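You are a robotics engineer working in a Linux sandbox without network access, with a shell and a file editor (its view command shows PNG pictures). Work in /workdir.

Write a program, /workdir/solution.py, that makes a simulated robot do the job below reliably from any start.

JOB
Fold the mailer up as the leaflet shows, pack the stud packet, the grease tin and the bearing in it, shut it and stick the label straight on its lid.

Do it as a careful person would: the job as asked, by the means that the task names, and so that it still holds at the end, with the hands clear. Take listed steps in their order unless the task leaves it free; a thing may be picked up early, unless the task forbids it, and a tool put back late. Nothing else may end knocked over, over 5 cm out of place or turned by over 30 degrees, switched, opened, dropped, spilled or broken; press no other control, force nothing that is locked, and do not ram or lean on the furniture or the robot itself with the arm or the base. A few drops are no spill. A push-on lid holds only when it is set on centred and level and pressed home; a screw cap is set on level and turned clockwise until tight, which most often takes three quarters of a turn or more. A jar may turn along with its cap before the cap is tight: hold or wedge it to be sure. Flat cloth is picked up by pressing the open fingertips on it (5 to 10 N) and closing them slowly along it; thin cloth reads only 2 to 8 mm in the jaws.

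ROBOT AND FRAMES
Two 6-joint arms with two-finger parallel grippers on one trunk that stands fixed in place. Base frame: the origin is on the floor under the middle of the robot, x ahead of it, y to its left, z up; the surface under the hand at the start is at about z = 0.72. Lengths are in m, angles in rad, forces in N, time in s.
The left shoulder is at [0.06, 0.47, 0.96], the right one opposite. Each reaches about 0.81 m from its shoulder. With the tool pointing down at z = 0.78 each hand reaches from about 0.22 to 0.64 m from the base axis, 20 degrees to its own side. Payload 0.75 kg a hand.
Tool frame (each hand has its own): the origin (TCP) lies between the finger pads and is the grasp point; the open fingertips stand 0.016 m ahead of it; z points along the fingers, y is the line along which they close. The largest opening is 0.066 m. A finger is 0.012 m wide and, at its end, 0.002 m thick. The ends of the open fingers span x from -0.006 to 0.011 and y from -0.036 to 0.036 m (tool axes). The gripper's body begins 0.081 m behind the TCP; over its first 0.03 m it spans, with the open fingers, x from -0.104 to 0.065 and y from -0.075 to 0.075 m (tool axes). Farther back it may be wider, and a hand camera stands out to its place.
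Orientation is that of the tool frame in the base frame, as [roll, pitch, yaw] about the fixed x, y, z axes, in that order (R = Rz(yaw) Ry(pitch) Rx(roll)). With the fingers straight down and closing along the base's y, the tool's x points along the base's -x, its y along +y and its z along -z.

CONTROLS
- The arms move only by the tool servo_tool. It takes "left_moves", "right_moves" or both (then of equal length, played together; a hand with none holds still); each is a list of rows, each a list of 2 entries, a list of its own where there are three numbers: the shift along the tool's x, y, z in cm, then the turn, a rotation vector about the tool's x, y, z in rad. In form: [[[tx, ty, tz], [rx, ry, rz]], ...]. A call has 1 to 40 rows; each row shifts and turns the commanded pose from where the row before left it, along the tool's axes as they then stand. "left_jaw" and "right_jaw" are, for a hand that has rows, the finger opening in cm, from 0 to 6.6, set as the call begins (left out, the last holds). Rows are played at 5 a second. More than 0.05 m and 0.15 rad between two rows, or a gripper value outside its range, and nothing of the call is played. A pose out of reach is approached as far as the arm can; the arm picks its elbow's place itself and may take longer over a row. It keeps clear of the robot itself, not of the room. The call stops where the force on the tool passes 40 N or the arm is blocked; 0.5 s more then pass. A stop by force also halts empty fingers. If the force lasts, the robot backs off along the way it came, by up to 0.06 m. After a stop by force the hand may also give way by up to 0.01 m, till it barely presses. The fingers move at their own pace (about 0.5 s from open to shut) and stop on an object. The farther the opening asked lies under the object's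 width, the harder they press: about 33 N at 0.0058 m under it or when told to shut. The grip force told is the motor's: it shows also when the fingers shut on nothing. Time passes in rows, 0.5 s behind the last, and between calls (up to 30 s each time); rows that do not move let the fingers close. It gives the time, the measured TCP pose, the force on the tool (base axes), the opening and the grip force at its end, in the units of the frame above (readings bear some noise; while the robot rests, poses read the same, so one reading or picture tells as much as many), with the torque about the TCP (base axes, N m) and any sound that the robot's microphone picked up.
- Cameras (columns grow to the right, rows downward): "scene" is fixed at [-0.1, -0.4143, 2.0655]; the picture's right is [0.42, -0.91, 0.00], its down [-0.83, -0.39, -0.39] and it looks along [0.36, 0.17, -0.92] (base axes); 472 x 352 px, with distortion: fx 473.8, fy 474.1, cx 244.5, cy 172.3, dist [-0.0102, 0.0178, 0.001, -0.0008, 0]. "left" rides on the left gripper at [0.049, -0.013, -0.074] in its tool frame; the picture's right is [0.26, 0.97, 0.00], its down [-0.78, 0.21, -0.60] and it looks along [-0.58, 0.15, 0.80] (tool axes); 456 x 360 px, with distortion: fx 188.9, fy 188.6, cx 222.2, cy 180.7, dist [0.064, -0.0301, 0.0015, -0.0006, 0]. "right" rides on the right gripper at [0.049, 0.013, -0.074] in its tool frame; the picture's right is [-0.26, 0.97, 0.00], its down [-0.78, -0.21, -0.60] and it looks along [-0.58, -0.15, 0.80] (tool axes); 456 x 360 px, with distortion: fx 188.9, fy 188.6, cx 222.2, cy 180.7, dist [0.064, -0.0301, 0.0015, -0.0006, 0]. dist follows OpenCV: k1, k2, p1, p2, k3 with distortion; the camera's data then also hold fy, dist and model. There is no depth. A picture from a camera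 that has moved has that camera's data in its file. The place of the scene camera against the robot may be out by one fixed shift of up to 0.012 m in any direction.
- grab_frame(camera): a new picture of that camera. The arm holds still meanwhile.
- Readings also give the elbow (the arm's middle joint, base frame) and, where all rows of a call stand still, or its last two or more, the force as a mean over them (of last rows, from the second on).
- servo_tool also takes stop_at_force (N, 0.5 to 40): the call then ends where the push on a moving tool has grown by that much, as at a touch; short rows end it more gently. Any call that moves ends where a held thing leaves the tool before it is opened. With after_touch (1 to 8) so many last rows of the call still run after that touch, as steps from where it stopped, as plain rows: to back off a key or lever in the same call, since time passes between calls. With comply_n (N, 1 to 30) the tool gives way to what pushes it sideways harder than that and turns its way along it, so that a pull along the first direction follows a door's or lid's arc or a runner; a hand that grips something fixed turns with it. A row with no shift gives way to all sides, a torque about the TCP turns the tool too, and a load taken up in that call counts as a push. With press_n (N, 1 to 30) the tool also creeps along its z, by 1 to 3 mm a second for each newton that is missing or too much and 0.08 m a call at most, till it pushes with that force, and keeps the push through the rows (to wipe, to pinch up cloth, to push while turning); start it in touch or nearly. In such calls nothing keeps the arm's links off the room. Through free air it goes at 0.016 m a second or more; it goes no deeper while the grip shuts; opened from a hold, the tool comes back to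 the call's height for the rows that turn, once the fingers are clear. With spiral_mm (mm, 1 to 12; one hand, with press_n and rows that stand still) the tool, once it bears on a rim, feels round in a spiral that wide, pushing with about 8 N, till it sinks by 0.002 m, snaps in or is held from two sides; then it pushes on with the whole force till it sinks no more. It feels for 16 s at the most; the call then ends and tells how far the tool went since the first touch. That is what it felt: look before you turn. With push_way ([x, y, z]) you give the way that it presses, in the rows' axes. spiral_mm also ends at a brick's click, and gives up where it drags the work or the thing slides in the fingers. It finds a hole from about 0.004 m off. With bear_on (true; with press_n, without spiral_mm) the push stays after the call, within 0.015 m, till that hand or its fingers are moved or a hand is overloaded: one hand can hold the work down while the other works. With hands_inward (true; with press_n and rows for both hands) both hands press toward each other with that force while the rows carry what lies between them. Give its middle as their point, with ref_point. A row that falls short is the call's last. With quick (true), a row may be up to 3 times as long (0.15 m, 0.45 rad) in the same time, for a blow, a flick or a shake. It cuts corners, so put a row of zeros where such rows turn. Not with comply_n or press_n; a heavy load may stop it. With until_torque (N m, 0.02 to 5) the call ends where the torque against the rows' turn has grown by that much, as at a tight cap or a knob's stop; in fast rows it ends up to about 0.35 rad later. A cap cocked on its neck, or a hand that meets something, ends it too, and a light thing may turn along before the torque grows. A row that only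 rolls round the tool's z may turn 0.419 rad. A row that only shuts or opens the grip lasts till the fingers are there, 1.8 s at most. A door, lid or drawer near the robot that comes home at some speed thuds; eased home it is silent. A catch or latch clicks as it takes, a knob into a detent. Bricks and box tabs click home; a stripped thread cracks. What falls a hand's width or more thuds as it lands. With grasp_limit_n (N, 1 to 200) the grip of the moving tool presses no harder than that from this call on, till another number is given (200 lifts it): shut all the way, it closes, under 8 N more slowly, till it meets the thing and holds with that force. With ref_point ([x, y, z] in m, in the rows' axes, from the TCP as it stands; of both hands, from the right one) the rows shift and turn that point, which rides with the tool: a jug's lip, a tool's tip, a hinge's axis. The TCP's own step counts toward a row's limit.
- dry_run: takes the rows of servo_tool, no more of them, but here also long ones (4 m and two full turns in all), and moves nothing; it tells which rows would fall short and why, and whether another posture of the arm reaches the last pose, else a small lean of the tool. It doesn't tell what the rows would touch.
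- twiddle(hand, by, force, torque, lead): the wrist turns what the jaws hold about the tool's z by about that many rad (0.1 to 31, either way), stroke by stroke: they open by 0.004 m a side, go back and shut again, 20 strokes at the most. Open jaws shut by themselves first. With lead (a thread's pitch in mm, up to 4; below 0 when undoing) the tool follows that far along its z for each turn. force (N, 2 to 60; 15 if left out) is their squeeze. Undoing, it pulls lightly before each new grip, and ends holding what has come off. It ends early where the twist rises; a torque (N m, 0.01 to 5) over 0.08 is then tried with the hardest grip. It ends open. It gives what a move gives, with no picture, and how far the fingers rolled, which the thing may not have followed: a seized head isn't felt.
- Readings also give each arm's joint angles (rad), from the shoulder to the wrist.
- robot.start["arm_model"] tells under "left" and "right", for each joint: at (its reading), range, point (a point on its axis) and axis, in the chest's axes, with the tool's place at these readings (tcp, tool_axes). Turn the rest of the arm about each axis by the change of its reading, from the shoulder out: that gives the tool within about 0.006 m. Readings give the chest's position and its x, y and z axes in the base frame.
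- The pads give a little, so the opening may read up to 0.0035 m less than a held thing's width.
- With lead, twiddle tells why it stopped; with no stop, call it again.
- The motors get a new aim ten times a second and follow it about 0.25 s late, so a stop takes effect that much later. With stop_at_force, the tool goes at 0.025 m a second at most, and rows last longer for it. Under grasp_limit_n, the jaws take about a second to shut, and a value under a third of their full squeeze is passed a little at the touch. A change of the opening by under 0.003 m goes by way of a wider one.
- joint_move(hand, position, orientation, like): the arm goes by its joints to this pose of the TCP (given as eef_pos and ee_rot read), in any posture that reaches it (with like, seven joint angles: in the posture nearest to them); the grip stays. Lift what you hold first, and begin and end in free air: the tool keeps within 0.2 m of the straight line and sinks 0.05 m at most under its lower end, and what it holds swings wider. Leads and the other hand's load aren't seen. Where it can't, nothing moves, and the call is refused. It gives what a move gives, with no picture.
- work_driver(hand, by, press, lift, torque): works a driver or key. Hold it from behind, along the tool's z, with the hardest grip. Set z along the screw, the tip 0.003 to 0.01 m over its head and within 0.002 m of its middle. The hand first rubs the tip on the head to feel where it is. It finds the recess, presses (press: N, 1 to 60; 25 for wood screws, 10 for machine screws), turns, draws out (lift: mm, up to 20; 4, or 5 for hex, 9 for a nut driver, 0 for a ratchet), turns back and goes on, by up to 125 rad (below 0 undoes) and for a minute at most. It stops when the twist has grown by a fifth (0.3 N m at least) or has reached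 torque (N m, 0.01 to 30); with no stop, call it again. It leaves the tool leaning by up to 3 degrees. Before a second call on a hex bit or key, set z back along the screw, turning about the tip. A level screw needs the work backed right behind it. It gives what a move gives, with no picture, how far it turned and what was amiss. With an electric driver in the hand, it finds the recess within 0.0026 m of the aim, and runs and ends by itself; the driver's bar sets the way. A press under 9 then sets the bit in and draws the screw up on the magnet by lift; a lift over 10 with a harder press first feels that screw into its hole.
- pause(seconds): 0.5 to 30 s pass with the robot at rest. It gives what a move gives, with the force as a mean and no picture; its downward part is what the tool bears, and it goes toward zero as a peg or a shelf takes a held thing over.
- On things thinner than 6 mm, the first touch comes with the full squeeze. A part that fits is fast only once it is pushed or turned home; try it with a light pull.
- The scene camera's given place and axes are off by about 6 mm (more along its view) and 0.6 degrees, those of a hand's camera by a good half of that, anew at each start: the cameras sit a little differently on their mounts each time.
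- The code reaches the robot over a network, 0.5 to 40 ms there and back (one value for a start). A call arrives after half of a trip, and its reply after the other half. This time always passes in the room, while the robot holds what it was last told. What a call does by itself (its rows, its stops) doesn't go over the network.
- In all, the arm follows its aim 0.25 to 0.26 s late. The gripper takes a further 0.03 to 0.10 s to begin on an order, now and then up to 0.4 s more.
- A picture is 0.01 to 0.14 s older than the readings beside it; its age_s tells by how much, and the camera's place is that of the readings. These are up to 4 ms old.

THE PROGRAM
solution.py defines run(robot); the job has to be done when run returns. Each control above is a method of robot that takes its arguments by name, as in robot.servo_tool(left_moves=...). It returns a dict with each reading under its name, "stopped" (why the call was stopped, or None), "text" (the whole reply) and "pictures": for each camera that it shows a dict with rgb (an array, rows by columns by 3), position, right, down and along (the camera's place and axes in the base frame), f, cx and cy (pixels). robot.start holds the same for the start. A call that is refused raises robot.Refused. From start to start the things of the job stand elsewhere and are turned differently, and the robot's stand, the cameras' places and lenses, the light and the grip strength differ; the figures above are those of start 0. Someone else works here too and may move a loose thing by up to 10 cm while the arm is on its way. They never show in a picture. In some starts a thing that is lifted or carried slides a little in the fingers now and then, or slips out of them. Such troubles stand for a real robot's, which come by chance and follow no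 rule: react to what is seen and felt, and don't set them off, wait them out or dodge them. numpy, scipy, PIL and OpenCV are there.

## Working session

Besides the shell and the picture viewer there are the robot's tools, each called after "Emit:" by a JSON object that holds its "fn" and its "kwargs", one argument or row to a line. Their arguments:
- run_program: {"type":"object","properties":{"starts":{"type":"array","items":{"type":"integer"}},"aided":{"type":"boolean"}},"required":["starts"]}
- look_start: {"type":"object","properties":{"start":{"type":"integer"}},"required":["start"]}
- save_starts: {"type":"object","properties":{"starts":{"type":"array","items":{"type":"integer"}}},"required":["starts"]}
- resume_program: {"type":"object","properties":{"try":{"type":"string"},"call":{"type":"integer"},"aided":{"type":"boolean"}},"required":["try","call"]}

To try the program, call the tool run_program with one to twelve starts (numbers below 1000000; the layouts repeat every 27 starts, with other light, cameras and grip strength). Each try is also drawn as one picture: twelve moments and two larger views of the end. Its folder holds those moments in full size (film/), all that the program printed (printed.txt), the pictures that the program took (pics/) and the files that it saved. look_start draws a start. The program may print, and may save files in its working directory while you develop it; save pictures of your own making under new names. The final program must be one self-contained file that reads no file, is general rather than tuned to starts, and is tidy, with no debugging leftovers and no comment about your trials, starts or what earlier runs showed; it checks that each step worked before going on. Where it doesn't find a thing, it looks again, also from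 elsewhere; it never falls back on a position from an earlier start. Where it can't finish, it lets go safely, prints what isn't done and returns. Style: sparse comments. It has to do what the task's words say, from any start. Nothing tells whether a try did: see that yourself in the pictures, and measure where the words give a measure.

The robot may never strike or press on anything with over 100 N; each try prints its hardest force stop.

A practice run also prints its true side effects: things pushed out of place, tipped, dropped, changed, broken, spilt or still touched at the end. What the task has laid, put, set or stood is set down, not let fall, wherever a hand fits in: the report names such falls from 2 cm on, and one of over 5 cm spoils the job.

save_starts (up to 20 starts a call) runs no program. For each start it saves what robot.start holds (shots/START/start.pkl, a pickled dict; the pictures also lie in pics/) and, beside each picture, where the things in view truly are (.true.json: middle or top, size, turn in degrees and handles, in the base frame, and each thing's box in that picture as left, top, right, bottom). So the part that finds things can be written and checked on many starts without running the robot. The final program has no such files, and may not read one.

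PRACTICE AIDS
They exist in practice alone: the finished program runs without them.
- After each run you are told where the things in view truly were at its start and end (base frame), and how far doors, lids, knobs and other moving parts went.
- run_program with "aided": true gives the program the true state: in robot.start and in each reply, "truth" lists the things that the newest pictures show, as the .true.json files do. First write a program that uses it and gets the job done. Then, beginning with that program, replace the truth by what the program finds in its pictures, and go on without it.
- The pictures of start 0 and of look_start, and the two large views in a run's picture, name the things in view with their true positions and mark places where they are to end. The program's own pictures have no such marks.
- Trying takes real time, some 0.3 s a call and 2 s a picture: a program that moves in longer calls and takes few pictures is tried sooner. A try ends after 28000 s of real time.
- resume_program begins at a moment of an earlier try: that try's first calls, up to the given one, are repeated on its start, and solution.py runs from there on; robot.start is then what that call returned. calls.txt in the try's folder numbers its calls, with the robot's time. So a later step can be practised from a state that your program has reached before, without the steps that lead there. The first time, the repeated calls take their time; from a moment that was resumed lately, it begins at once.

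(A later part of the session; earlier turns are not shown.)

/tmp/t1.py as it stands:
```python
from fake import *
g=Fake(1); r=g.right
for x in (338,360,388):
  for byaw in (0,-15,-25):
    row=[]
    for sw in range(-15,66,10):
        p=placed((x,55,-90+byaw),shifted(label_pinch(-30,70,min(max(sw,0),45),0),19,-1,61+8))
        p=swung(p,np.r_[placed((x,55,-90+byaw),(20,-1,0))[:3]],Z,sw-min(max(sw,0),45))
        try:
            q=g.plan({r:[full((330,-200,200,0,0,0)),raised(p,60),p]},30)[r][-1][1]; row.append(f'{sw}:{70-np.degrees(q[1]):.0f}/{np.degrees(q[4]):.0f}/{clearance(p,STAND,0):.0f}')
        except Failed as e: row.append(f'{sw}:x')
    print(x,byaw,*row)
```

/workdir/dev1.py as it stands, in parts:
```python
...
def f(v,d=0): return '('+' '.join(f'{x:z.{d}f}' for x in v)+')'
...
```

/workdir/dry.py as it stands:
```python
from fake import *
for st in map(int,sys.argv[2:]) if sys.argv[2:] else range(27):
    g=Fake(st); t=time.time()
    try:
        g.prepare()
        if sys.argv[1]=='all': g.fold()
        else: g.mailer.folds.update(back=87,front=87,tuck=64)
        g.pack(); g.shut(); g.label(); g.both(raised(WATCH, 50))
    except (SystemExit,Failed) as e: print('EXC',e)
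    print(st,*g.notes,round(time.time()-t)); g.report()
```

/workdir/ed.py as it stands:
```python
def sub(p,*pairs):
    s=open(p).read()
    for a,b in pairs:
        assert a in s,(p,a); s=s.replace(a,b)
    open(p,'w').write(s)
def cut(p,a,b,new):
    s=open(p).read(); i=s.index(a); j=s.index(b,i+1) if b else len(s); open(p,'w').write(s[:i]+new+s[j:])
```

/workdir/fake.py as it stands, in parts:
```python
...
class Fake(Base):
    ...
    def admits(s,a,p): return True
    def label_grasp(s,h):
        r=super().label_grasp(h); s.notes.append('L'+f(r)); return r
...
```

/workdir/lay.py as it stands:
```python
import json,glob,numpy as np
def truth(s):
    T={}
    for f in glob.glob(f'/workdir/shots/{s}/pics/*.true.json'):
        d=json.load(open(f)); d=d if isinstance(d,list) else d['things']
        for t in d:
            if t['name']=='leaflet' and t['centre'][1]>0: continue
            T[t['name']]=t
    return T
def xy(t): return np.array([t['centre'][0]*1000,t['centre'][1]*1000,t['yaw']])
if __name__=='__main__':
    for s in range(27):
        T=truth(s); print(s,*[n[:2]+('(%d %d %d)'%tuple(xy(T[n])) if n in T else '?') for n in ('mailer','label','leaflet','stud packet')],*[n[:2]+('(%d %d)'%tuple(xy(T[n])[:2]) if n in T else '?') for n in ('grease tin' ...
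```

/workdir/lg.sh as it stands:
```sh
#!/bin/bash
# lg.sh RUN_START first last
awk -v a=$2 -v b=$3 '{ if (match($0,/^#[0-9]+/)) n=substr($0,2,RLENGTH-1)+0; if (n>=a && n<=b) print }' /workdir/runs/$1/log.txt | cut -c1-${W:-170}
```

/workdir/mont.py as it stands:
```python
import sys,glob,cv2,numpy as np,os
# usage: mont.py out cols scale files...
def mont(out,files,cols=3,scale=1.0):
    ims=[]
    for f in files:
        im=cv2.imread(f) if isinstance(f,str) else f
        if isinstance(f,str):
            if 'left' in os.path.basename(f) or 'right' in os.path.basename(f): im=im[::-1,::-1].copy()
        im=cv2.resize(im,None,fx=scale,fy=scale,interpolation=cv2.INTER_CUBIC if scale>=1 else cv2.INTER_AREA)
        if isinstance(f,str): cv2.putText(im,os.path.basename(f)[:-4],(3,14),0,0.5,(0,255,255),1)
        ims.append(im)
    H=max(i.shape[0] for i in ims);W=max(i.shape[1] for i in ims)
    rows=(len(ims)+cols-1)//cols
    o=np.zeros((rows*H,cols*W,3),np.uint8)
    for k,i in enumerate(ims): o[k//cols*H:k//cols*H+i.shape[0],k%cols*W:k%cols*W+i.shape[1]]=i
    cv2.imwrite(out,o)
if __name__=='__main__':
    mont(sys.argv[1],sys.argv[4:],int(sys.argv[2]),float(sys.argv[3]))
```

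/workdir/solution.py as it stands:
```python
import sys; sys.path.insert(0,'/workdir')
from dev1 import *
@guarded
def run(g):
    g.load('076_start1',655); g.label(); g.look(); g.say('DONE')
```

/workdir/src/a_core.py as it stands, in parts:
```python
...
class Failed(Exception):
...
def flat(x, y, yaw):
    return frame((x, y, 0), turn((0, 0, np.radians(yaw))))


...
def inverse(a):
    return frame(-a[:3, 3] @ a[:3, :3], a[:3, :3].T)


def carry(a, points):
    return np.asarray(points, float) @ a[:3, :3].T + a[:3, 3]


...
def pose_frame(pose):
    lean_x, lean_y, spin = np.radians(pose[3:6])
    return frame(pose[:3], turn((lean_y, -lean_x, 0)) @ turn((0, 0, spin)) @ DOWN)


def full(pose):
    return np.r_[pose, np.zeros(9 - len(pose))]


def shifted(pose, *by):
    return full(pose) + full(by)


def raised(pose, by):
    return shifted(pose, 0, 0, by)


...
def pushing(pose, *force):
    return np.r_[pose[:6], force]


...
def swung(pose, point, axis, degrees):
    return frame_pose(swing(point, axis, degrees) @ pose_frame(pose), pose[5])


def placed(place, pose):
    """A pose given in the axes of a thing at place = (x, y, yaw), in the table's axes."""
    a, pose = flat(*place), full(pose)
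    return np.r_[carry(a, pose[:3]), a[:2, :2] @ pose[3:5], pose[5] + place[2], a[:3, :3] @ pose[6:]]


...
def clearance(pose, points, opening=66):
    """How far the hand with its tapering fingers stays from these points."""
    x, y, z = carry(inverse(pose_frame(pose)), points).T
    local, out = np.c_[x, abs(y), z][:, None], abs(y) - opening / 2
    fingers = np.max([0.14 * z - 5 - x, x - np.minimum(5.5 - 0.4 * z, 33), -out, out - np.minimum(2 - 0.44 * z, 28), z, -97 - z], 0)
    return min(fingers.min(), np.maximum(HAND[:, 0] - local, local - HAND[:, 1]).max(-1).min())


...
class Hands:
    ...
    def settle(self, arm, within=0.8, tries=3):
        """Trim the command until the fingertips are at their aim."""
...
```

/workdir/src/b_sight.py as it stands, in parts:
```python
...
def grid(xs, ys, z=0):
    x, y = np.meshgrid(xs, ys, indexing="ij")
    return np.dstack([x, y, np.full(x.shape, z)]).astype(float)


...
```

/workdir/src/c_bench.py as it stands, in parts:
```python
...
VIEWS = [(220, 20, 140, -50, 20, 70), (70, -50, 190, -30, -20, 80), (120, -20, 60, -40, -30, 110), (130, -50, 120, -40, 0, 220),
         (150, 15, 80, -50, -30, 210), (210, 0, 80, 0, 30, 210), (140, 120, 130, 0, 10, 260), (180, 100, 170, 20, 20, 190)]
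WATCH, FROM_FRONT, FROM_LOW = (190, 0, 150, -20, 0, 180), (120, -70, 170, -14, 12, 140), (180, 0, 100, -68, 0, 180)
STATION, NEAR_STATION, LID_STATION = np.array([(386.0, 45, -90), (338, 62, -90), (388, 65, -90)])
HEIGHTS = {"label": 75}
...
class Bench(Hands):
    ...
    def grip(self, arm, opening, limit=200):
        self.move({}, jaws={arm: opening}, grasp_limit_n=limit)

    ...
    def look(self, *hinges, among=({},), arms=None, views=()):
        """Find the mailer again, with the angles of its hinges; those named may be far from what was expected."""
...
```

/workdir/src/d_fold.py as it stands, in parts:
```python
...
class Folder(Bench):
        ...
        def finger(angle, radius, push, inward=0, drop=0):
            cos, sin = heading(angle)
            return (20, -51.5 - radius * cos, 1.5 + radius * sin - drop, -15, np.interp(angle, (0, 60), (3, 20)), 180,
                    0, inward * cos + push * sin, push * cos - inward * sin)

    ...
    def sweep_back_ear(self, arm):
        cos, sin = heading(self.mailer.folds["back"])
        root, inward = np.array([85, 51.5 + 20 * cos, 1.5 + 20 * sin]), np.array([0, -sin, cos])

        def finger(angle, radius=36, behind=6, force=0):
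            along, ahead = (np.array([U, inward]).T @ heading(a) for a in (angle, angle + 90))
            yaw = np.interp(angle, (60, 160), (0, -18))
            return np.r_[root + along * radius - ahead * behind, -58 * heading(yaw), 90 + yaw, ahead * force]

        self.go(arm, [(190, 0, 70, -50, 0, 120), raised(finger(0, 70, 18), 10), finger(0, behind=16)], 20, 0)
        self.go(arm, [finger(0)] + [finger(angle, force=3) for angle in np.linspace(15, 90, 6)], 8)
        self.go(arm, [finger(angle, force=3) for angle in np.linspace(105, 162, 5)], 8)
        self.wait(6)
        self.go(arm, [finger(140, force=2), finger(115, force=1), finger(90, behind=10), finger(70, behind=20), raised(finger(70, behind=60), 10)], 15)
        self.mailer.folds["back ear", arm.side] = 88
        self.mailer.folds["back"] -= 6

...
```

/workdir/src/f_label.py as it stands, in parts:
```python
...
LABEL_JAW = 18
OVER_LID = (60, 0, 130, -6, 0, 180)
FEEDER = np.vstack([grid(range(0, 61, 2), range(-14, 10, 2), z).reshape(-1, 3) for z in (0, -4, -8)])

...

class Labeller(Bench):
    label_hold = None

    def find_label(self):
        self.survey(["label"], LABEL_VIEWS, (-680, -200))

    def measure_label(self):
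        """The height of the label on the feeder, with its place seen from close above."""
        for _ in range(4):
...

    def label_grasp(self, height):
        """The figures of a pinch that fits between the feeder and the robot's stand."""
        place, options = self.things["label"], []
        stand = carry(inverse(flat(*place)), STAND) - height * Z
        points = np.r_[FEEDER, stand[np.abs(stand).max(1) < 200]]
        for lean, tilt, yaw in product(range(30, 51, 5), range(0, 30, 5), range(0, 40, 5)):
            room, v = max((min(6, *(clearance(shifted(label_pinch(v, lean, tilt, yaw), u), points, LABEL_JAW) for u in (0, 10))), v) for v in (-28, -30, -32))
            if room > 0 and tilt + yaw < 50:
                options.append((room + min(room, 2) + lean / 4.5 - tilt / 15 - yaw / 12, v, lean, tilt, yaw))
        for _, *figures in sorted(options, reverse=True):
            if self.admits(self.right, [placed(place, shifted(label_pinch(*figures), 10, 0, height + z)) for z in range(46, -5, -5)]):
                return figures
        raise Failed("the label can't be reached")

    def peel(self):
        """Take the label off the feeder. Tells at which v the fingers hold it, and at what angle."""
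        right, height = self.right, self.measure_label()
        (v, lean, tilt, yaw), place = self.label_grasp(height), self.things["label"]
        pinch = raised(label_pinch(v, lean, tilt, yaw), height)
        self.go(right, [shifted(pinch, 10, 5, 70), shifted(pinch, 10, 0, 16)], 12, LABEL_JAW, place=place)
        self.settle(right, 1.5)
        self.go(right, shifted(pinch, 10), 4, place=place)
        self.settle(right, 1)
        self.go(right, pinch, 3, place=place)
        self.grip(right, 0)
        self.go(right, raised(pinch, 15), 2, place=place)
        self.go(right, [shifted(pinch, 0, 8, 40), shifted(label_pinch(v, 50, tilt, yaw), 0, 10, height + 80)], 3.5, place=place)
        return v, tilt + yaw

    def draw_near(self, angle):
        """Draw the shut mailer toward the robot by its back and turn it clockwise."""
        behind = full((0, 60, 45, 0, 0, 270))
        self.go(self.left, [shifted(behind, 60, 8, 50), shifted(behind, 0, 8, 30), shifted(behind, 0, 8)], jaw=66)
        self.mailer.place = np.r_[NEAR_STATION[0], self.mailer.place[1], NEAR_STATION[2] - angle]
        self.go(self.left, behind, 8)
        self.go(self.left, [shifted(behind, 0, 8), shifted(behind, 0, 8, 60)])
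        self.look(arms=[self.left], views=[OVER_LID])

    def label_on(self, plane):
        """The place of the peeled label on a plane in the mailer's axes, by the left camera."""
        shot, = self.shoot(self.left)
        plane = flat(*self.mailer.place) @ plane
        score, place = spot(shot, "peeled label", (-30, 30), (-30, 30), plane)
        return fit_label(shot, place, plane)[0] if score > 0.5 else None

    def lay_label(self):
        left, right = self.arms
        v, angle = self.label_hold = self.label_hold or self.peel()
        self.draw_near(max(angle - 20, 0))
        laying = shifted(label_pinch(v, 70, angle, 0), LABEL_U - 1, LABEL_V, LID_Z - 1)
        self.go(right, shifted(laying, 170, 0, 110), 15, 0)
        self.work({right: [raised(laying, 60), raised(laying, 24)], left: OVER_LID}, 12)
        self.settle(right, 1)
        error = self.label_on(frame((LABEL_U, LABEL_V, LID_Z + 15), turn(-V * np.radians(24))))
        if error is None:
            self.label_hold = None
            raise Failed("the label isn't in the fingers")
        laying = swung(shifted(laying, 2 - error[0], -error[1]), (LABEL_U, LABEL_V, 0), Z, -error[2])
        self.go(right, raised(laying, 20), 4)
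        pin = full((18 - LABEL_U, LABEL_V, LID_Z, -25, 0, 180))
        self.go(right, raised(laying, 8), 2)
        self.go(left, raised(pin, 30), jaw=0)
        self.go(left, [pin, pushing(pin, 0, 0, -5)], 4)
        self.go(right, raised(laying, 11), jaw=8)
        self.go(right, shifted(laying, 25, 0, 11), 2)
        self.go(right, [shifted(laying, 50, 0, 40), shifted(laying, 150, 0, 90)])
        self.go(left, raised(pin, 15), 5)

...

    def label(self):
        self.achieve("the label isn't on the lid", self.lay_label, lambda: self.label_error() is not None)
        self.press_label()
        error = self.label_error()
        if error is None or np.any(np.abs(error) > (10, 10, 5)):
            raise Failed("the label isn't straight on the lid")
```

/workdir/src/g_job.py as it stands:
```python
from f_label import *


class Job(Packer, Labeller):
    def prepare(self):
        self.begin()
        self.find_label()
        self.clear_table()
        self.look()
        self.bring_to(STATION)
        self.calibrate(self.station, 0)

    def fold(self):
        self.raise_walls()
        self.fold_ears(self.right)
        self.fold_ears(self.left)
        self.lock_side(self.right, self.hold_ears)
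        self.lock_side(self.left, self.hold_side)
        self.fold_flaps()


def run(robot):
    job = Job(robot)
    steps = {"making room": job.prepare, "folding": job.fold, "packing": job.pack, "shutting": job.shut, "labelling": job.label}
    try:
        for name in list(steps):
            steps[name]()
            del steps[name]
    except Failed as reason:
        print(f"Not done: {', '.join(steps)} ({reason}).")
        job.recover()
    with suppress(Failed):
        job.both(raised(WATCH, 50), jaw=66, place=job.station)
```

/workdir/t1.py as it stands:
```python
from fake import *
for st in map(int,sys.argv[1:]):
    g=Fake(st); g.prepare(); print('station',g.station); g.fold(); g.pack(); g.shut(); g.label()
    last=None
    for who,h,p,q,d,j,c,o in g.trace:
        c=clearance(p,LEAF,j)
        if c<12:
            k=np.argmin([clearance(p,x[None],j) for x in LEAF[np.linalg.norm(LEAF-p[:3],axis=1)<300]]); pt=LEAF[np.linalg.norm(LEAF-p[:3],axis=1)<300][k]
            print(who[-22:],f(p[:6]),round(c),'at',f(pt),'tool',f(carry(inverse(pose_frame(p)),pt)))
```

```bash
cd /workdir; python3 - <<'E'
from ed import *
sub('src/g_job.py',('''        self.find_label()
''',''))
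sub('src/f_label.py',('''    def label(self):
''','''    def label(self):
        self.find_label()
'''))
sub('src/d_fold.py',('[(190, 0, 70, -50, 0, 120), raised(finger(0, 70, 18), 10), finger(0, behind=16)]','[(180, 0, 70, -50, 0, 120), shifted(finger(0, 62, 18), 0, 0, 8, 6), finger(0, behind=16)]'))
sub('src/c_bench.py',('(150, 15, 80, -50, -30, 210)','(145, 5, 80, -48, -26, 210)'),('(386.0, 45, -90)','(386.0, 40, -90)'))
E
python3 t1.py 11 | awk '$8<5' ;  timeout 500 python3 dry.py all 11 2>&1 | tail -50; ./mk.sh "g.load('076_start1',655); g.label(); g.look(); g.say('DONE')"
```

```text
station [386.  40. -90.]
prepare/calibrate (391 -105 80 -26 48 120) -2 at (504 -273 190) tool (28 -18 -228)
prepare/calibrate (391 -110 80 -21 44 120) 1 at (511 -272 220) tool (27 -36 -241)
ld_ears/sweep_back_ear (460 -107 24 0 52 0) -2 at (485 -277 115) tool (-25 -33 -190)
ld_ears/sweep_back_ear (459 -94 20 0 55 0) -4 at (485 -277 115) tool (-26 -27 -204)
ld_ears/sweep_back_ear (458 -81 17 0 58 0) -3 at (485 -277 115) tool (-27 -20 -218)
ld_ears/sweep_back_ear (453 -81 18 0 58 0) -1 at (481 -277 100) tool (-28 -34 -210)
ld_ears/sweep_back_ear (448 -81 19 0 58 0) 3 at (481 -277 100) tool (-33 -36 -209)
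fold_flaps/sweep_wing (490 -95 122 0 40 90) 2 at (526 -269 280) tool (32 -36 -233)
fold_flaps/sweep_wing (494 -94 120 0 40 90) 2 at (526 -269 280) tool (32 -31 -236)
fold_flaps/sweep_wing (499 -92 118 0 40 90) 2 at (526 -269 280) tool (32 -27 -239)
fold_flaps/sweep_wing (504 -90 115 0 40 90) 2 at (526 -269 280) tool (31 -22 -242)
fold_flaps/sweep_wing (513 -65 110 0 51 90) 3 at (515 -271 235) tool (33 -2 -239)
fold_flaps/sweep_wing (513 -54 110 0 56 90) 3 at (511 -272 220) tool (29 2 -243)
11 bel(0 3) >(400 -148) stl(0 -183) >(336 -144) grl(22 -144) >(272 -61) grl(-15 -121) bel(-15 -118) stl(-15 -144) L(-32 45 5 0) 15
('prepare/calibrate', 'right') (67 75 274 26 33 -17 57 48 47 -2 23)
('raise_walls/raise_wall/start_flap/pinch_up', 'left') (39 61 92 27 105 -9 48 29 20 172 4)
('fold_ears/sweep_back_ear', 'right') (60 85 285 33 44 -8 91 8 55 -4 17)
('lock_side/roll_side', 'left') (60 146 23 31 11 -6 99 21 15 291 35)
('lock_side/click_side', 'left') (58 204 143 25 40 -8 91 21 -1 268 30)
('fold_flaps/sweep_wing', 'left') (33 67 53 30 33 -7 90 -3 20 284 27)
('fold_flaps/sweep_wing', 'right') (33 67 235 41 40 -8 50 -1 20 2 7)
('pack/put_in/bear', 'left') (28 8 37 25 39 -13 60 1 193 237 14)
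('pack/put_in', 'left') (28 187 181 38 53 -9 74 2 193 237 21)
('shut/crease_lid', 'left') (104 22 77 51 80 -6 61 -7 83 236 14)
('shut/lower_lid', 'left') (100 49 73 29 14 -16 76 -11 56 233 23)
time 947.1 calls 394 pics 96
```

Emit:
{"fn": "resume_program", "kwargs": {
  "try": "076_start1",
  "call": 655,
  "aided": true
}}

```text
start 1: the program ran to its end; ended at 1326 s after 100 calls; force stops 0; side effects: none; picture: runs/081_start1/film.png
truly, at the start (base frame, m): mailer middle [0.423, -0.119, 0.721], turned 144.0 degrees; stud packet middle [0.329, 0.122, 0.728], turned 27.0 degrees; mailer inside top [0.421, -0.122, 0.723], turned 144.0 degrees; grease tin middle [0.534, 0.143, 0.728], turned 141.0 degrees; bearing middle [0.527, 0.051, 0.728], turned 105.0 degrees; label middle [0.251, -0.434, 0.795], turned -124.0 degrees; mailer left back ear middle [0.463, -0.247, 0.721], turned to 0.0 degrees (shut 90.0, open 0.0); mailer left lid wing middle [0.409, -0.309, 0.721], turned to 0.0 degrees (shut 90.0, open 0.0); mailer left wall top middle [0.547, -0.208, 0.721], turned to -0.0 degrees (shut 90.0, open 0.0); mailer left outer wall middle [0.52, -0.188, 0.721], turned to -0.0 degrees (shut 90.0, open 0.0); mailer left inner wall middle [0.574, -0.227, 0.721], turned to -0.0 degrees (shut 90.0, open 0.0); mailer back wall middle [0.375, -0.185, 0.721], turned to -0.0 degrees (shut 90.0, open 0.0); mailer lid middle [0.328, -0.251, 0.721], turned to -0.0 degrees (shut 90.0, open 0.0); leaflet middle [0.553, -0.529, 0.863], turned -87.0 degrees; mailer tuck flap middle [0.284, -0.313, 0.721], turned to -0.0 degrees (shut 90.0, open 0.0); mailer left front ear middle [0.558, -0.116, 0.721], turned to -0.0 degrees (shut 90.0, open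 0.0)
truly, at the end (base frame, m): label middle [0.441, -0.342, 0.72], turned -3.0 degrees; mailer lid middle [0.345, 0.067, 0.78], turned to 91.4 degrees (shut 90.0, open 0.0); mailer left wall top middle [0.379, 0.145, 0.782], turned to 91.6 degrees (shut 90.0, open 0.0); mailer right wall top middle [0.31, -0.011, 0.782], turned to 91.2 degrees (shut 90.0, open 0.0); mailer back wall middle [0.391, 0.047, 0.752], turned to 91.3 degrees (shut 90.0, open 0.0); mailer left lid wing middle [0.376, 0.135, 0.758], turned to 95.1 degrees (shut 90.0, open 0.0); mailer tuck flap middle [0.3, 0.087, 0.751], turned to 88.1 degrees (shut 90.0, open 0.0); mailer front wall middle [0.296, 0.089, 0.752], turned to 87.0 degrees (shut 90.0, open 0.0); mailer left inner wall middle [0.377, 0.142, 0.753], turned to 87.7 degrees (shut 90.0, open 0.0); mailer right inner wall middle [0.311, -0.007, 0.753], turned to 88.1 degrees (shut 90.0, open 0.0); mailer right outer wall middle [0.309, -0.014, 0.752], turned to 89.5 degrees (shut 90.0, open 0.0); label feeder middle [0.289, -0.459, 0.757], turned -125.0 degrees; leaflet middle [0.553, -0.529, 0.863], turned -87.0 degrees
truly, parts that move: mailer left back ear turns from 90 (shut) to 0 (open) degrees: 0 at the start, 0 to 0 on the way, 0 at the end; mailer left lid wing turns from 90 (shut) to 0 (open) degrees: 0 at the start, 0 to 95.1 on the way, 95.1 at the end; mailer left wall top turns from 90 (shut) to 0 (open) degrees: -0 at the start, -0 to 91.6 on the way, 91.6 at the end; mailer left outer wall turns from 90 (shut) to 0 (open) degrees: -0 at the start, -0 to 89.6 on the way, 89.6 at the end; mailer left inner wall turns from 90 (shut) to 0 (open) degrees: -0 at the start, -0 to 87.7 on the way, 87.7 at the end; mailer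 back wall turns from 90 (shut) to 0 (open) degrees: -0 at the start, -0 to 91.3 on the way, 91.3 at the end; mailer lid turns from 90 (shut) to 0 (open) degrees: -0 at the start, -0 to 91.4 on the way, 91.4 at the end; mailer tuck flap turns from 90 (shut) to 0 (open) degrees: -0 at the start, -0 to 88.3 on the way, 88.1 at the end
```

```bash
cd /workdir; cat runs/081_start1/out.txt | cut -c1-260; ./lg.sh 081_start1 655 692; ls runs/081_start1/pics | head -30
```

```text
look#680 t1217 (0.87) (342 58 -115) e(1 2 -1) rlw 90?
label#687 [  0.9   3.9 -15. ] la(18 3 79 -17)t22 [0.788, 0.81]
label#699 None la(354 174 186 208)t96 [0.873, 0.939]
look#708 t1265 (0.87) (341 59 -115) e(1 1 -1) l 91/84
label#714 None la(334 255 0 111)t180 [0.72, 0.721]
RECOVER#714 Failed("the label isn't in the fingers") ['lay_label:92']
label#726 None la(334 255 0 111)t180 [0.72, 0.721]
RECOVER#744 Failed("the label wasn't found") ['lay_label:83', 'peel:52', 'measure_label:29', 'find_label:20', 'survey:140']
label#755 None la(334 255 0 111)t180 [0.72, 0.721]
EXC Failed("the label isn't on the lid") [('run', 5), ('label', 117), ('achieve', 177)]
#656 R(456 -105 260) e(2 2 -1) F(-2 3 2) bw=91 fw=87 liw=88 llw=95 low=90 lwt=92 l=91 riw=88 rlw=95 row=90 rwt=91 
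#657 R(456 -105 260) e(2 2 -2) F(-1 3 2)  
notice label (238 -436 -126) (-8 7 -2) (0.84)
#659 R(486 -144 150) e(3 5 -3) F(0 0 2)  
#660 R(486 -144 150) e(3 5 -4) F(-1 1 2)  
notice label (238 -437 -126) (-8 6 -2) (0.84)
#663 R(497 -176 92) e(2 3 -4) F(1 1 2) o18  
#664 R(497 -176 92) e(0 -1 -3) F(1 3 -2) o18  
#665 R(497 -176 92) e(0 0 -1) F(1 2 -3) o18  
#666 R(497 -176 76) e(0 -1 -2) F(-1 1 2) o18  
#667 R(497 -176 76) e(0 0 -1) F(2 1 -2) o18  
#668 R(488 -170 76) e(2 -2 -3) F(2 -4 2) o19  
#669 R(488 -170 76) e(0 -2 -3) F(0 -4 4)  
#670 R(488 -170 91) e(1 0 -2) F(0 0 -3)  
#671 R(494 -162 156) e(1 3 -4) F(-1 -2 2)  
#672 L(0 68 45) e(0 0 3) F(1 1 1)  
#673 L(0 60 45) e(-1 2 0) F(3 8 -1)  
#674 L(0 68 105) e(2 1 -1) F(0 0 -2)  
#675 L(-54 -25 130) e(1 0 1) F(-2 -4 0)  
#676 L(-54 -25 130) e(0 0 1) F(-3 -5 0)  
#678 L(-172 -80 150) e(0 1 3) F(1 5 0) M(-5 1 1) lfe=89 tf=88 
#679 L(-172 -80 150) e(0 1 3) F(0 3 -1) M(-5 1 1) 
look#680 t1217 (0.87) (342 58 -115) e(1 2 -1) rlw 90?
ck 680 look
#681 R(205 -33 172) e(3 1 -5) F(3 -2 1)  
#682 L(-60 0 130) e(1 1 2) F(-2 -5 0) R(35 -33 86) e(2 1 -3) F(5 -2 2)  
#683 R(35 -33 86) e(1 -1 -3) F(1 0 -2)  
#684 R(35 -33 86) e(0 0 -2) F(-5 2 -4)  
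#685 R(35 -33 86) e(0 1 0) F(-5 2 -5)  
#686 L(-60 0 130) e(1 1 2) F(-1 -3 0)  
label#687 [  0.9   3.9 -15. ] la(18 3 79 -17)t22 [0.788, 0.81]
#688 R(45 -32 82) e(1 0 0) F(5 -2 3)  
#689 R(45 -32 70) e(-2 1 8) F(8 -2 10)  
#690 L(2 -1 92) e(1 1 1) F(1 1 1)  
#691 L(2 -1 62) e(-1 -1 0) F(0 -1 6)  
#692 R(45 -32 73) e(-4 1 8) F(-6 1 1) o7  
713_right.json
713_right.png
716_right.json
716_right.png
719_right.json
719_right.png
735_left.json
735_left.png
738_left.json
738_left.png
745_left.json
745_left.png
758_left.json
758_left.png
764_left.json
764_left.png
767_left.json
767_left.png
773_left.json
773_left.png
785_left.json
785_left.png
788_right.json
788_right.png
791_right.json
791_right.png
795_right.json
795_right.png
798_right.json
798_right.png
```

```bash
cd /workdir; ./lg.sh 081_start1 692 700; python3 mont.py /tmp/m.png 3 1.2 runs/081_start1/pics/{719_right,745_left,758_left}.png; grep -h "label#" runs/07*/out.txt | cut -c1-90; python3 - <<'E'
import lay,numpy as np
print([(s,*np.round(lay.xy(lay.truth(s)['label'])).astype(int).tolist()) for s in range(27) if 'label' in lay.truth(s)])
E
```

```text
#692 R(45 -32 73) e(-4 1 8) F(-6 1 1) o7  
#693 R(70 -32 73) e(-5 0 8) F(-8 1 0) o7  
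#694 R(195 -32 152) e(0 3 -3) F(-4 2 -3) o8  
#695 L(2 -1 77) e(-2 1 1) F(0 0 -2)  
#696 R(330 141 200) e(0 2 -1) F(-3 3 0) o8  
#697 L(-10 0 140) e(1 0 0) F(-2 -4 -1)  
#698 L(-10 0 140) e(1 0 0) F(-2 -4 -1)  
label#699 None la(354 174 186 208)t96 [0.873, 0.939]
#700 L(0 68 45) e(-1 1 3) F(-1 -1 2)  
label#703 None la(541 18 75 7) [0.795, 0.796]
label#720 None la(541 18 75 7) [0.795, 0.796]
label#739 None la(541 18 75 7) [0.795, 0.796]
label#611 [-0.4  1.5 -2.2] la(19 0 77 -3)t24 [0.785, 0.809]
label#623 [ 1.4  2.2 -0.4] la(21 0 63 0)t3 [0.781, 0.784]
label#644 [ 1.4  1.9 -0.5] la(21 0 63 0)t3 [0.781, 0.784]
label#605 None la(523 -112 75 -24) [0.795, 0.796]
label#617 None la(523 -112 75 -24) [0.795, 0.796]
label#635 None la(511 -102 75 -28) [0.795, 0.796]
label#647 None la(511 -102 75 -28) [0.795, 0.796]
label#665 None la(500 -94 75 -33) [0.795, 0.796]
label#677 None la(500 -94 75 -33) [0.795, 0.796]
label#636 [ 2.6 -1.  -0.9] la(22 -2 80 -2)t23 [0.788, 0.811]
label#648 [ 0.3  1.9 -0.3] la(21 0 63 0)t3 [0.781, 0.784]
label#669 [ 0.4  1.4 -0.4] la(21 0 62 0)t3 [0.781, 0.784]
label#634 [-0.6  0.2 -1.7] la(21 0 77 -2)t24 [0.785, 0.809]
label#646 [ 1.   1.1 -0.9] la(22 0 62 0)t3 [0.78, 0.784]
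label#667 [ 1.3  1.  -0.9] la(23 0 62 0)t3 [0.78, 0.784]
label#692 [ 2.6 -0.7 -0.8] la(22 -2 79 -1)t24 [0.787, 0.811]
label#704 [ 0.7  4.1 -2.4] la(21 3 62 -1)t3 [0.78, 0.784]
label#725 [ 1.   4.2 -2.4] la(21 3 62 -1)t3 [0.78, 0.784]
label#670 None la(496 -133 75 -33) [0.795, 0.796]
label#685 None la(496 -133 75 -33) [0.795, 0.796]
label#700 None la(496 -133 75 -33) [0.795, 0.796]
label#621 [ 0.1  0.1 -1.6] la(19 -1 81 -2)t23 [0.789, 0.812]
label#633 [-0.1  4.1 -1.5] la(20 2 62 0)t3 [0.78, 0.785]
label#654 [ 0.4  4.  -1.6] la(21 2 62 0)t3 [0.78, 0.784]
label#643 [ 11.1   3.9 -16.5] la(29 3 81 -19)t23 [0.79, 0.813]
label#655 [-0.8  3.4 -1.3] la(20 1 62 -1)t3 [0.78, 0.784]
label#676 [-1.2  3.1 -1.2] la(20 1 62 -1)t3 [0.78, 0.784]
label#652 [-0.9 -0.7 -0.4] la(19 -2 77 -1)t24 [0.785, 0.809]
label#664 [ 1.   2.1 -1.8] la(22 1 62 -1)t3 [0.78, 0.785]
label#685 [ 1.4  2.1 -1.8] la(23 0 62 -1)t3 [0.78, 0.784]
[(0, 340, -428, -114), (1, 251, -434, -124), (2, 411, -496, -84), (3, 250, -481, -111), (4, 331, -430, -107), (5, 344, -453, -81), (6, 251, -509, -72), (7, 351, -337, -102), (8, 352, -443, -72), (9, 357, -501, -96), (10, 326, -479, -84), (11, 310, -472, -117), (12, 362, -467, -79), (13, 421, -383, -94), (14, 236, -539, -98), (15, 295, -486, -88), (16, 362, -501, -84), (17, 313, -519, -108), (18, 233, -448, -99), (19, 381, -372, -126), (20, 380, -383, -105), (21, 228, -466, -53), (22, 275, -468, -79), (23, 339, -402, -120), (24, 221, -482, -93), (25, 389, -446, -71), (26, 287, -480, -115)]
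```

View /tmp/m.png

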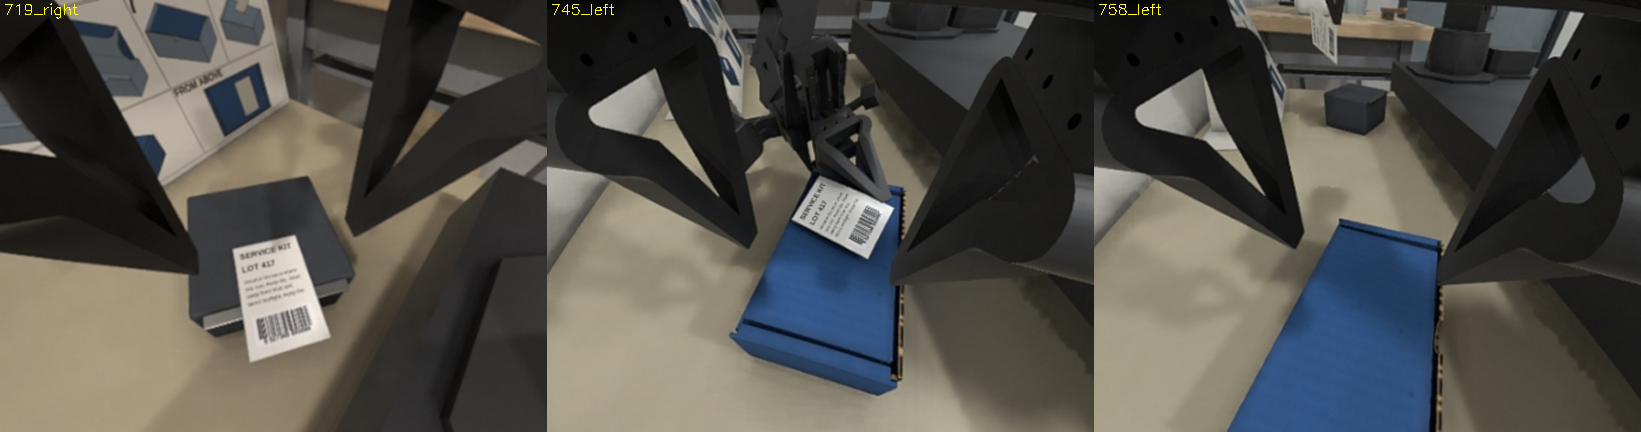

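```bash
cd /workdir; grep -l "label#643" runs/07*/out.txt; cat > t1.py <<'E'
from fake import *
for st in range(27):
    g=Fake(st); g.things['label']=lay.xy(g.T['label']); print(st,g.label_grasp(75),end='; ')
E
python3 t1.py; ./lg.sh 076_start18 628 655; grep -n "dry_run" runs/081_start1/calls.txt | cut -c1-100
```

```text
runs/076_start18/out.txt
0 [-30, 50, 0, 0]; 1 [-32, 30, 0, 35]; 2 [-30, 50, 0, 0]; 3 [-32, 30, 20, 0]; 4 [-30, 50, 0, 0]; 5 [-30, 50, 0, 0]; 6 [-30, 50, 0, 0]; 7 [-30, 50, 0, 0]; 8 [-30, 50, 0, 0]; 9 [-30, 50, 0, 0]; 10 [-30, 50, 0, 0]; 11 [-32, 45, 5, 0]; 12 [-30, 50, 0, 0]; 13 [-30, 50, 0, 0]; 14 [-32, 30, 20, 0]; 15 [-30, 50, 0, 0]; 16 [-30, 50, 0, 0]; 17 [-30, 50, 0, 0]; 18 [-30, 30, 20, 0]; 19 [-30, 50, 0, 0]; 20 [-30, 50, 0, 0]; 21 [-30, 50, 0, 0]; 22 [-30, 50, 0, 0]; 23 [-30, 50, 0, 0]; 24 [-32, 30, 20, 5]; 25 [-30, 50, 0, 0]; 26 [-32, 45, 5, 0]; #628 R(520 -184 91) e(0 -1 0) F(0 3 -3) o18 M(1 0 0) 
#629 R(520 -184 75) e(0 -1 -1) F(1 1 2) o18 M(1 0 0) 
#630 R(520 -184 75) e(0 1 0) F(1 0 -2) o18 M(1 0 0) 
#631 R(520 -184 75) e(0 0 -1) F(0 -3 1) o18 M(1 0 0) 
#632 R(520 -184 75) e(0 0 0) F(2 4 -2) o18 M(1 0 0) 
#633 R(511 -183 75) e(0 0 -1) F(2 4 -2) o18 M(1 0 0) 
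#634 R(511 -183 75) e(-3 -2 1) F(-1 0 8) o2 M(1 0 0) 
#635 R(511 -183 90) e(0 1 -4) F(-1 -2 1) M(1 0 0) 
#636 R(512 -173 155) e(1 0 -2) F(0 -1 -3) M(1 0 0) 
#637 R(205 -33 172) e(0 2 -2) F(1 -4 0) M(1 0 0) 
#638 L(-60 0 130) e(2 0 2) F(-5 -5 0) R(35 -33 86) e(-1 3 -2) F(3 -4 3) M(1 0 0) 
#639 R(35 -33 86) e(-1 2 -2) F(-3 4 -3) M(1 0 0) 
#640 R(35 -33 86) e(-1 1 -2) F(-3 5 -3) M(1 0 0) 
#641 R(35 -33 86) e(0 0 -1) F(-4 4 -4) M(1 0 0) 
#642 L(-60 0 130) e(2 0 3) F(-3 -4 0) M(1 0 0) 
label#643 [ 11.1   3.9 -16.5] la(29 3 81 -19)t23 [0.79, 0.813]
#644 R(36 -34 82) e(-1 2 1) F(4 -7 3) M(1 0 0) 
#645 R(36 -34 70) e(-1 2 0) F(4 -5 3) M(1 0 0) 
#646 L(2 -1 92) e(1 1 4) F(0 1 2) M(1 0 0) 
#647 L(2 -1 62) e(1 1 2) F(1 -1 8) M(1 0 0) 
#648 R(36 -34 73) e(-1 3 1) F(-6 7 -3) o8 M(1 0 0) 
#649 R(61 -34 73) e(-3 0 2) F(-6 4 -2) o8 M(1 0 0) 
#650 R(186 -34 152) e(1 3 -4) F(-2 4 -4) o8 M(1 0 0) 
#651 L(2 -1 77) e(0 1 -2) F(0 -1 -4) M(0 0 0) 
#652 R(355 -49 200) e(1 4 0) F(-1 4 0) o8 M(0 0 0) 
#653 L(-10 0 140) e(2 0 3) F(-5 -5 1) M(0 0 0) 
#654 L(-10 0 140) e(3 0 3) F(-5 -4 0) M(0 0 0) 
label#655 [-0.8  3.4 -1.3] la(20 1 62 -1)t3 [0.78, 0.784]
662:662 1183.2 s dry_run
```

```bash
cd /workdir; cat > t1.py <<'E'
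from fake import *
def lp(v,lean,tilt):
    square = full((16, v, 1, -lean, 0, 90 if v < 0 else 270))
    return swung(square, square[:3], pose_frame(square)[:3, 1], tilt)
for st in (1,3,11,14,18,21,24,26,6,22):
  for dx in (0,-8):
    pl=lay.xy(lay.truth(st)['label'])+(dx,0,0); out=[]
    for half in (0,-180):
        place=pl+(0,0,half); options=[]
        stand = carry(inverse(flat(*place)), STAND) - 75 * Z
        points = np.r_[carry(flat(0,0,half),np.r_[FEEDER,FEEDER*(-1,1,1)]), stand[np.abs(stand).max(1) < 200]]
        for lean, tilt in product(range(30, 51, 5), range(0, 30, 5)):
            room, v = max((min(6, *(clearance(shifted(lp(v, lean, tilt), u), points, LABEL_JAW) for u in (0, 10))), v) for v in np.array((-28, -30, -32))*(-1 if half else 1))
            if room > 0: options.append((room + min(room, 2) + lean / 4.5 - tilt / 15, v, lean, tilt,room))
        out.append(f(max(options),1) if options else None)
    print(st,dx,*out)
E
python3 t1.py
```

```text
1 0 (5.9 -28.0 30.0 25.0 0.5) (19.1 32.0 50.0 0.0 6.0)
1 -8 None (19.1 32.0 50.0 0.0 6.0)
3 0 (12.0 -32.0 30.0 20.0 4.6) (19.1 32.0 50.0 0.0 6.0)
3 -8 (9.9 -30.0 30.0 25.0 2.9) (19.1 32.0 50.0 0.0 6.0)
11 0 (17.7 -32.0 45.0 5.0 6.0) (19.1 32.0 50.0 0.0 6.0)
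11 -8 (17.7 -32.0 45.0 5.0 6.0) (19.1 32.0 50.0 0.0 6.0)
14 0 (12.6 -32.0 30.0 20.0 5.3) (17.7 32.0 45.0 5.0 6.0)
14 -8 (10.8 -32.0 30.0 25.0 3.8) (16.5 30.0 40.0 5.0 6.0)
18 0 (11.3 -30.0 30.0 20.0 4.0) (18.0 30.0 45.0 0.0 6.0)
18 -8 (9.9 -30.0 30.0 25.0 2.9) (16.2 30.0 45.0 5.0 4.5)
21 0 (19.1 -30.0 50.0 0.0 6.0) None
21 -8 (19.1 -30.0 50.0 0.0 6.0) None
24 0 (10.8 -32.0 30.0 25.0 3.8) (13.5 32.0 45.0 15.0 2.5)
24 -8 (8.4 -28.0 30.0 25.0 1.7) (10.0 28.0 30.0 20.0 2.7)
26 0 (17.2 -32.0 45.0 5.0 5.5) (19.1 32.0 50.0 0.0 6.0)
26 -8 (15.9 -32.0 40.0 10.0 5.7) (19.1 32.0 50.0 0.0 6.0)
6 0 (19.1 -30.0 50.0 0.0 6.0) (12.8 30.0 30.0 15.0 5.1)
6 -8 (19.1 -30.0 50.0 0.0 6.0) (11.3 30.0 30.0 20.0 4.0)
22 0 (19.1 -30.0 50.0 0.0 6.0) (18.0 32.0 45.0 0.0 6.0)
22 -8 (19.1 -30.0 50.0 0.0 6.0) (17.7 32.0 45.0 5.0 6.0)
```

```bash
cd /workdir; python3 - <<'E'
from ed import *
p='src/f_label.py'
cut(p,'FEEDER =','class Labeller','''FEEDER = np.vstack([grid(range(-60, 61, 2), range(-14, 10, 2), z).reshape(-1, 3) for z in (0, -4, -8)])


def label_pinch(v, lean, tilt):
    """A pinch from the right on the label's front or back corner, with the hand tilted toward its middle."""
    square = full((16, v, 1, -lean, 0, 90 if v < 0 else 270))
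    return swung(square, square[:3], pose_frame(square)[:3, 1], tilt)


def facing(place, v):
    """The label's place, taken the way round that puts its free end at v."""
    return place - (0, 0, 180 * (v > 0))


''')
cut(p,'    def label_grasp','    def label_on','''    def label_grasp(self, height):
        """The figures of a pinch that fits between the feeder and the robot's stand."""
        label, options = self.things["label"], []
        points = np.r_[carry(flat(*label), FEEDER), STAND[np.abs(STAND[:, 1] - label[1]) < 200] - height * Z]
        for v, lean, tilt in product((-28, -30, -32, 28, 30, 32), range(30, 51, 5), range(0, 30, 5)):
            room = min(6, *(clearance(placed(facing(label, v), shifted(label_pinch(v, lean, tilt), u)), points, LABEL_JAW) for u in (0, 10)))
            if room > 0:
                options.append((room + min(room, 2) + lean / 4.5 - tilt / 15 - abs(v) / 10 - 4 * (v > 0), v, lean, tilt))
        for _, v, *angles in sorted(options, reverse=True)[:40]:
            with suppress(Failed):
                if self.admits(self.right, [placed(facing(label, v), shifted(label_pinch(v, *angles), 10, 0, height + z)) for z in range(46, -5, -5)]):
                    return v, *angles
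        raise Failed("the label can't be reached")

    def peel(self):
        """Take the label off the feeder. Tells the figures of the pinch with which it then slopes by 20 degrees."""
        right, height = self.right, self.measure_label()
        v, lean, tilt = self.label_grasp(height)
        place, pinch = facing(self.things["label"], v), raised(label_pinch(v, lean, tilt), height)
        self.go(right, [shifted(pinch, 10, -v / 6, 70), shifted(pinch, 10, 0, 16)], 12, LABEL_JAW, place=place)
        self.settle(right, 1.5)
        self.go(right, shifted(pinch, 10), 4, place=place)
        self.settle(right, 1)
        self.go(right, pinch, 3, place=place)
        self.grip(right, 0)
        self.go(right, raised(pinch, 15), 2, place=place)
        self.go(right, [shifted(pinch, 0, -v / 4, 40), shifted(label_pinch(v, 50, tilt), 0, -v / 3, height + 80)], 3.5, place=place)
        return v, 70, tilt

    def draw_near(self):
        """Draw the shut mailer toward the robot by its back."""
        behind = full((0, 60, 45, 0, 0, 270))
        self.go(self.left, [shifted(behind, 60, 8, 50), shifted(behind, 0, 8, 30), shifted(behind, 0, 8)], jaw=66)
        self.mailer.place = np.r_[NEAR_STATION[0], self.mailer.place[1], NEAR_STATION[2]]
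        self.go(self.left, behind, 8)
        self.go(self.left, [shifted(behind, 0, 8), shifted(behind, 0, 8, 60)])
        self.look()

''')
sub(p,('''        v, angle = self.label_hold = self.label_hold or self.peel()
        self.draw_near(max(angle - 20, 0))
        laying = shifted(label_pinch(v, 70, angle, 0), LABEL''','''        self.label_hold = self.label_hold or self.peel()
        laying = shifted(label_pinch(*self.label_hold), LABEL'''),('OVER_LID = (60, 0, 130, -6, 0, 180)\n',''),('left: OVER_LID','left: (60, 0, 130, -6, 0, 180)'),
('pushing(pin, 0, 0, -5)','pushing(pin, 0, 0, -9)'),
('''        self.find_label()
        self.achieve''','''        self.draw_near()
        self.find_label()
        self.achieve'''))
E
timeout 550 python3 dry.py no 1 3 14 18 24 2>&1 | grep -v "put_in\|_lid\|^time"
```

```text
a_core.Failed: the right hand can't reach [ 347. -204.  169.   -4.   52.  146.]
a_core.Failed: the right hand can't reach [ 345. -214.  169.   -3.   51.  146.]
a_core.Failed: the right hand can't reach [ 342. -226.  169.   -1.   50.  148.]
a_core.Failed: the right hand can't reach [ 341. -210.  169.   -1.   50.  148.]
FAIL label/lay_label the right hand can't reach [ 347. -204.  169.   -4.   52.  146.]
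EXC 
1 grl(0 -35) >(400 -148) bel(-15 -172) >(344 -134) stl(0 -152) >(280 -150) grl(-8 -138) bel(-8 -124) stl(-8 -150) L(30 50 0) 12
('prepare/clear_table/park/park/pick/pick/close_in', 'left') (35 14 111 43 54 -2 36 54 104 242 1)
('prepare/clear_table/park/park/bear', 'left') (35 9 40 45 35 -7 36 64 109 241 2)
('prepare/bring_to/slide', 'right') (90 114 276 17 92 -10 88 43 83 3 25)
('prepare/calibrate', 'right') (67 75 274 26 33 -17 56 48 47 -2 23)
FAIL label/lay_label the right hand can't reach [ 345. -214.  169.   -3.   51.  146.]
EXC 
3 grl(12 2) >(376 60) bel(0 64) >(320 -146) stl(12 -114) >(248 57) grl(-15 -130) bel(-15 -126) stl(-15 -133) L(30 50 0) 12
('prepare/clear_table/park/park/pick/pick/close_in', 'left') (12 21 63 25 65 -2 33 80 122 194 1)
('prepare/clear_table/park/park/bear', 'left') (12 6 41 27 45 -8 35 80 130 186 3)
('prepare/calibrate', 'right') (67 75 274 26 33 -17 57 48 47 -2 23)
FAIL label/lay_label the right hand can't reach [ 342. -226.  169.   -1.   50.  148.]
EXC 
14 grl(0 2) >(400 -148) bel(0 -150) >(336 -144) stl(0 -34) >(272 -141) grl(-8 -138) bel(-8 -124) stl(-15 -141) L(30 45 0) 12
('prepare/bring_to/slide', 'right') (80 144 278 21 69 -10 87 46 106 7 24)
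('prepare/calibrate', 'right') (67 75 274 26 33 -17 57 48 47 -2 23)
FAIL label/lay_label the right hand can't reach [ 341. -210.  169.   -1.   50.  148.]
EXC 
18 grl(0 66) >(400 -148) stl(-15 -173) >(336 -144) bel(22 -143) >(272 -61) grl(-15 -118) bel(-15 -121) stl(-15 -144) L(30 45 0) 12
('prepare/calibrate', 'right') (67 75 274 26 33 -17 57 48 47 -2 23)
24 bel(22 2) >(376 60) grl(0 57) >(320 -146) stl(22 -151) >(248 57) grl(-15 -126) bel(-8 -150) stl(-15 -133) L(-30 35 20) 13
('prepare/clear_table/park/park/pick/pick/close_in', 'left') (18 19 102 45 50 -3 40 67 107 223 2)
('prepare/clear_table/park/park/bear', 'left') (27 9 35 47 45 -7 40 77 114 223 4)
('prepare/calibrate', 'right') (67 75 274 26 33 -17 57 48 47 -2 23)
('label/lay_label/peel', 'right') (2 259 563 59 116 -11 136 260 454 120 56)
```

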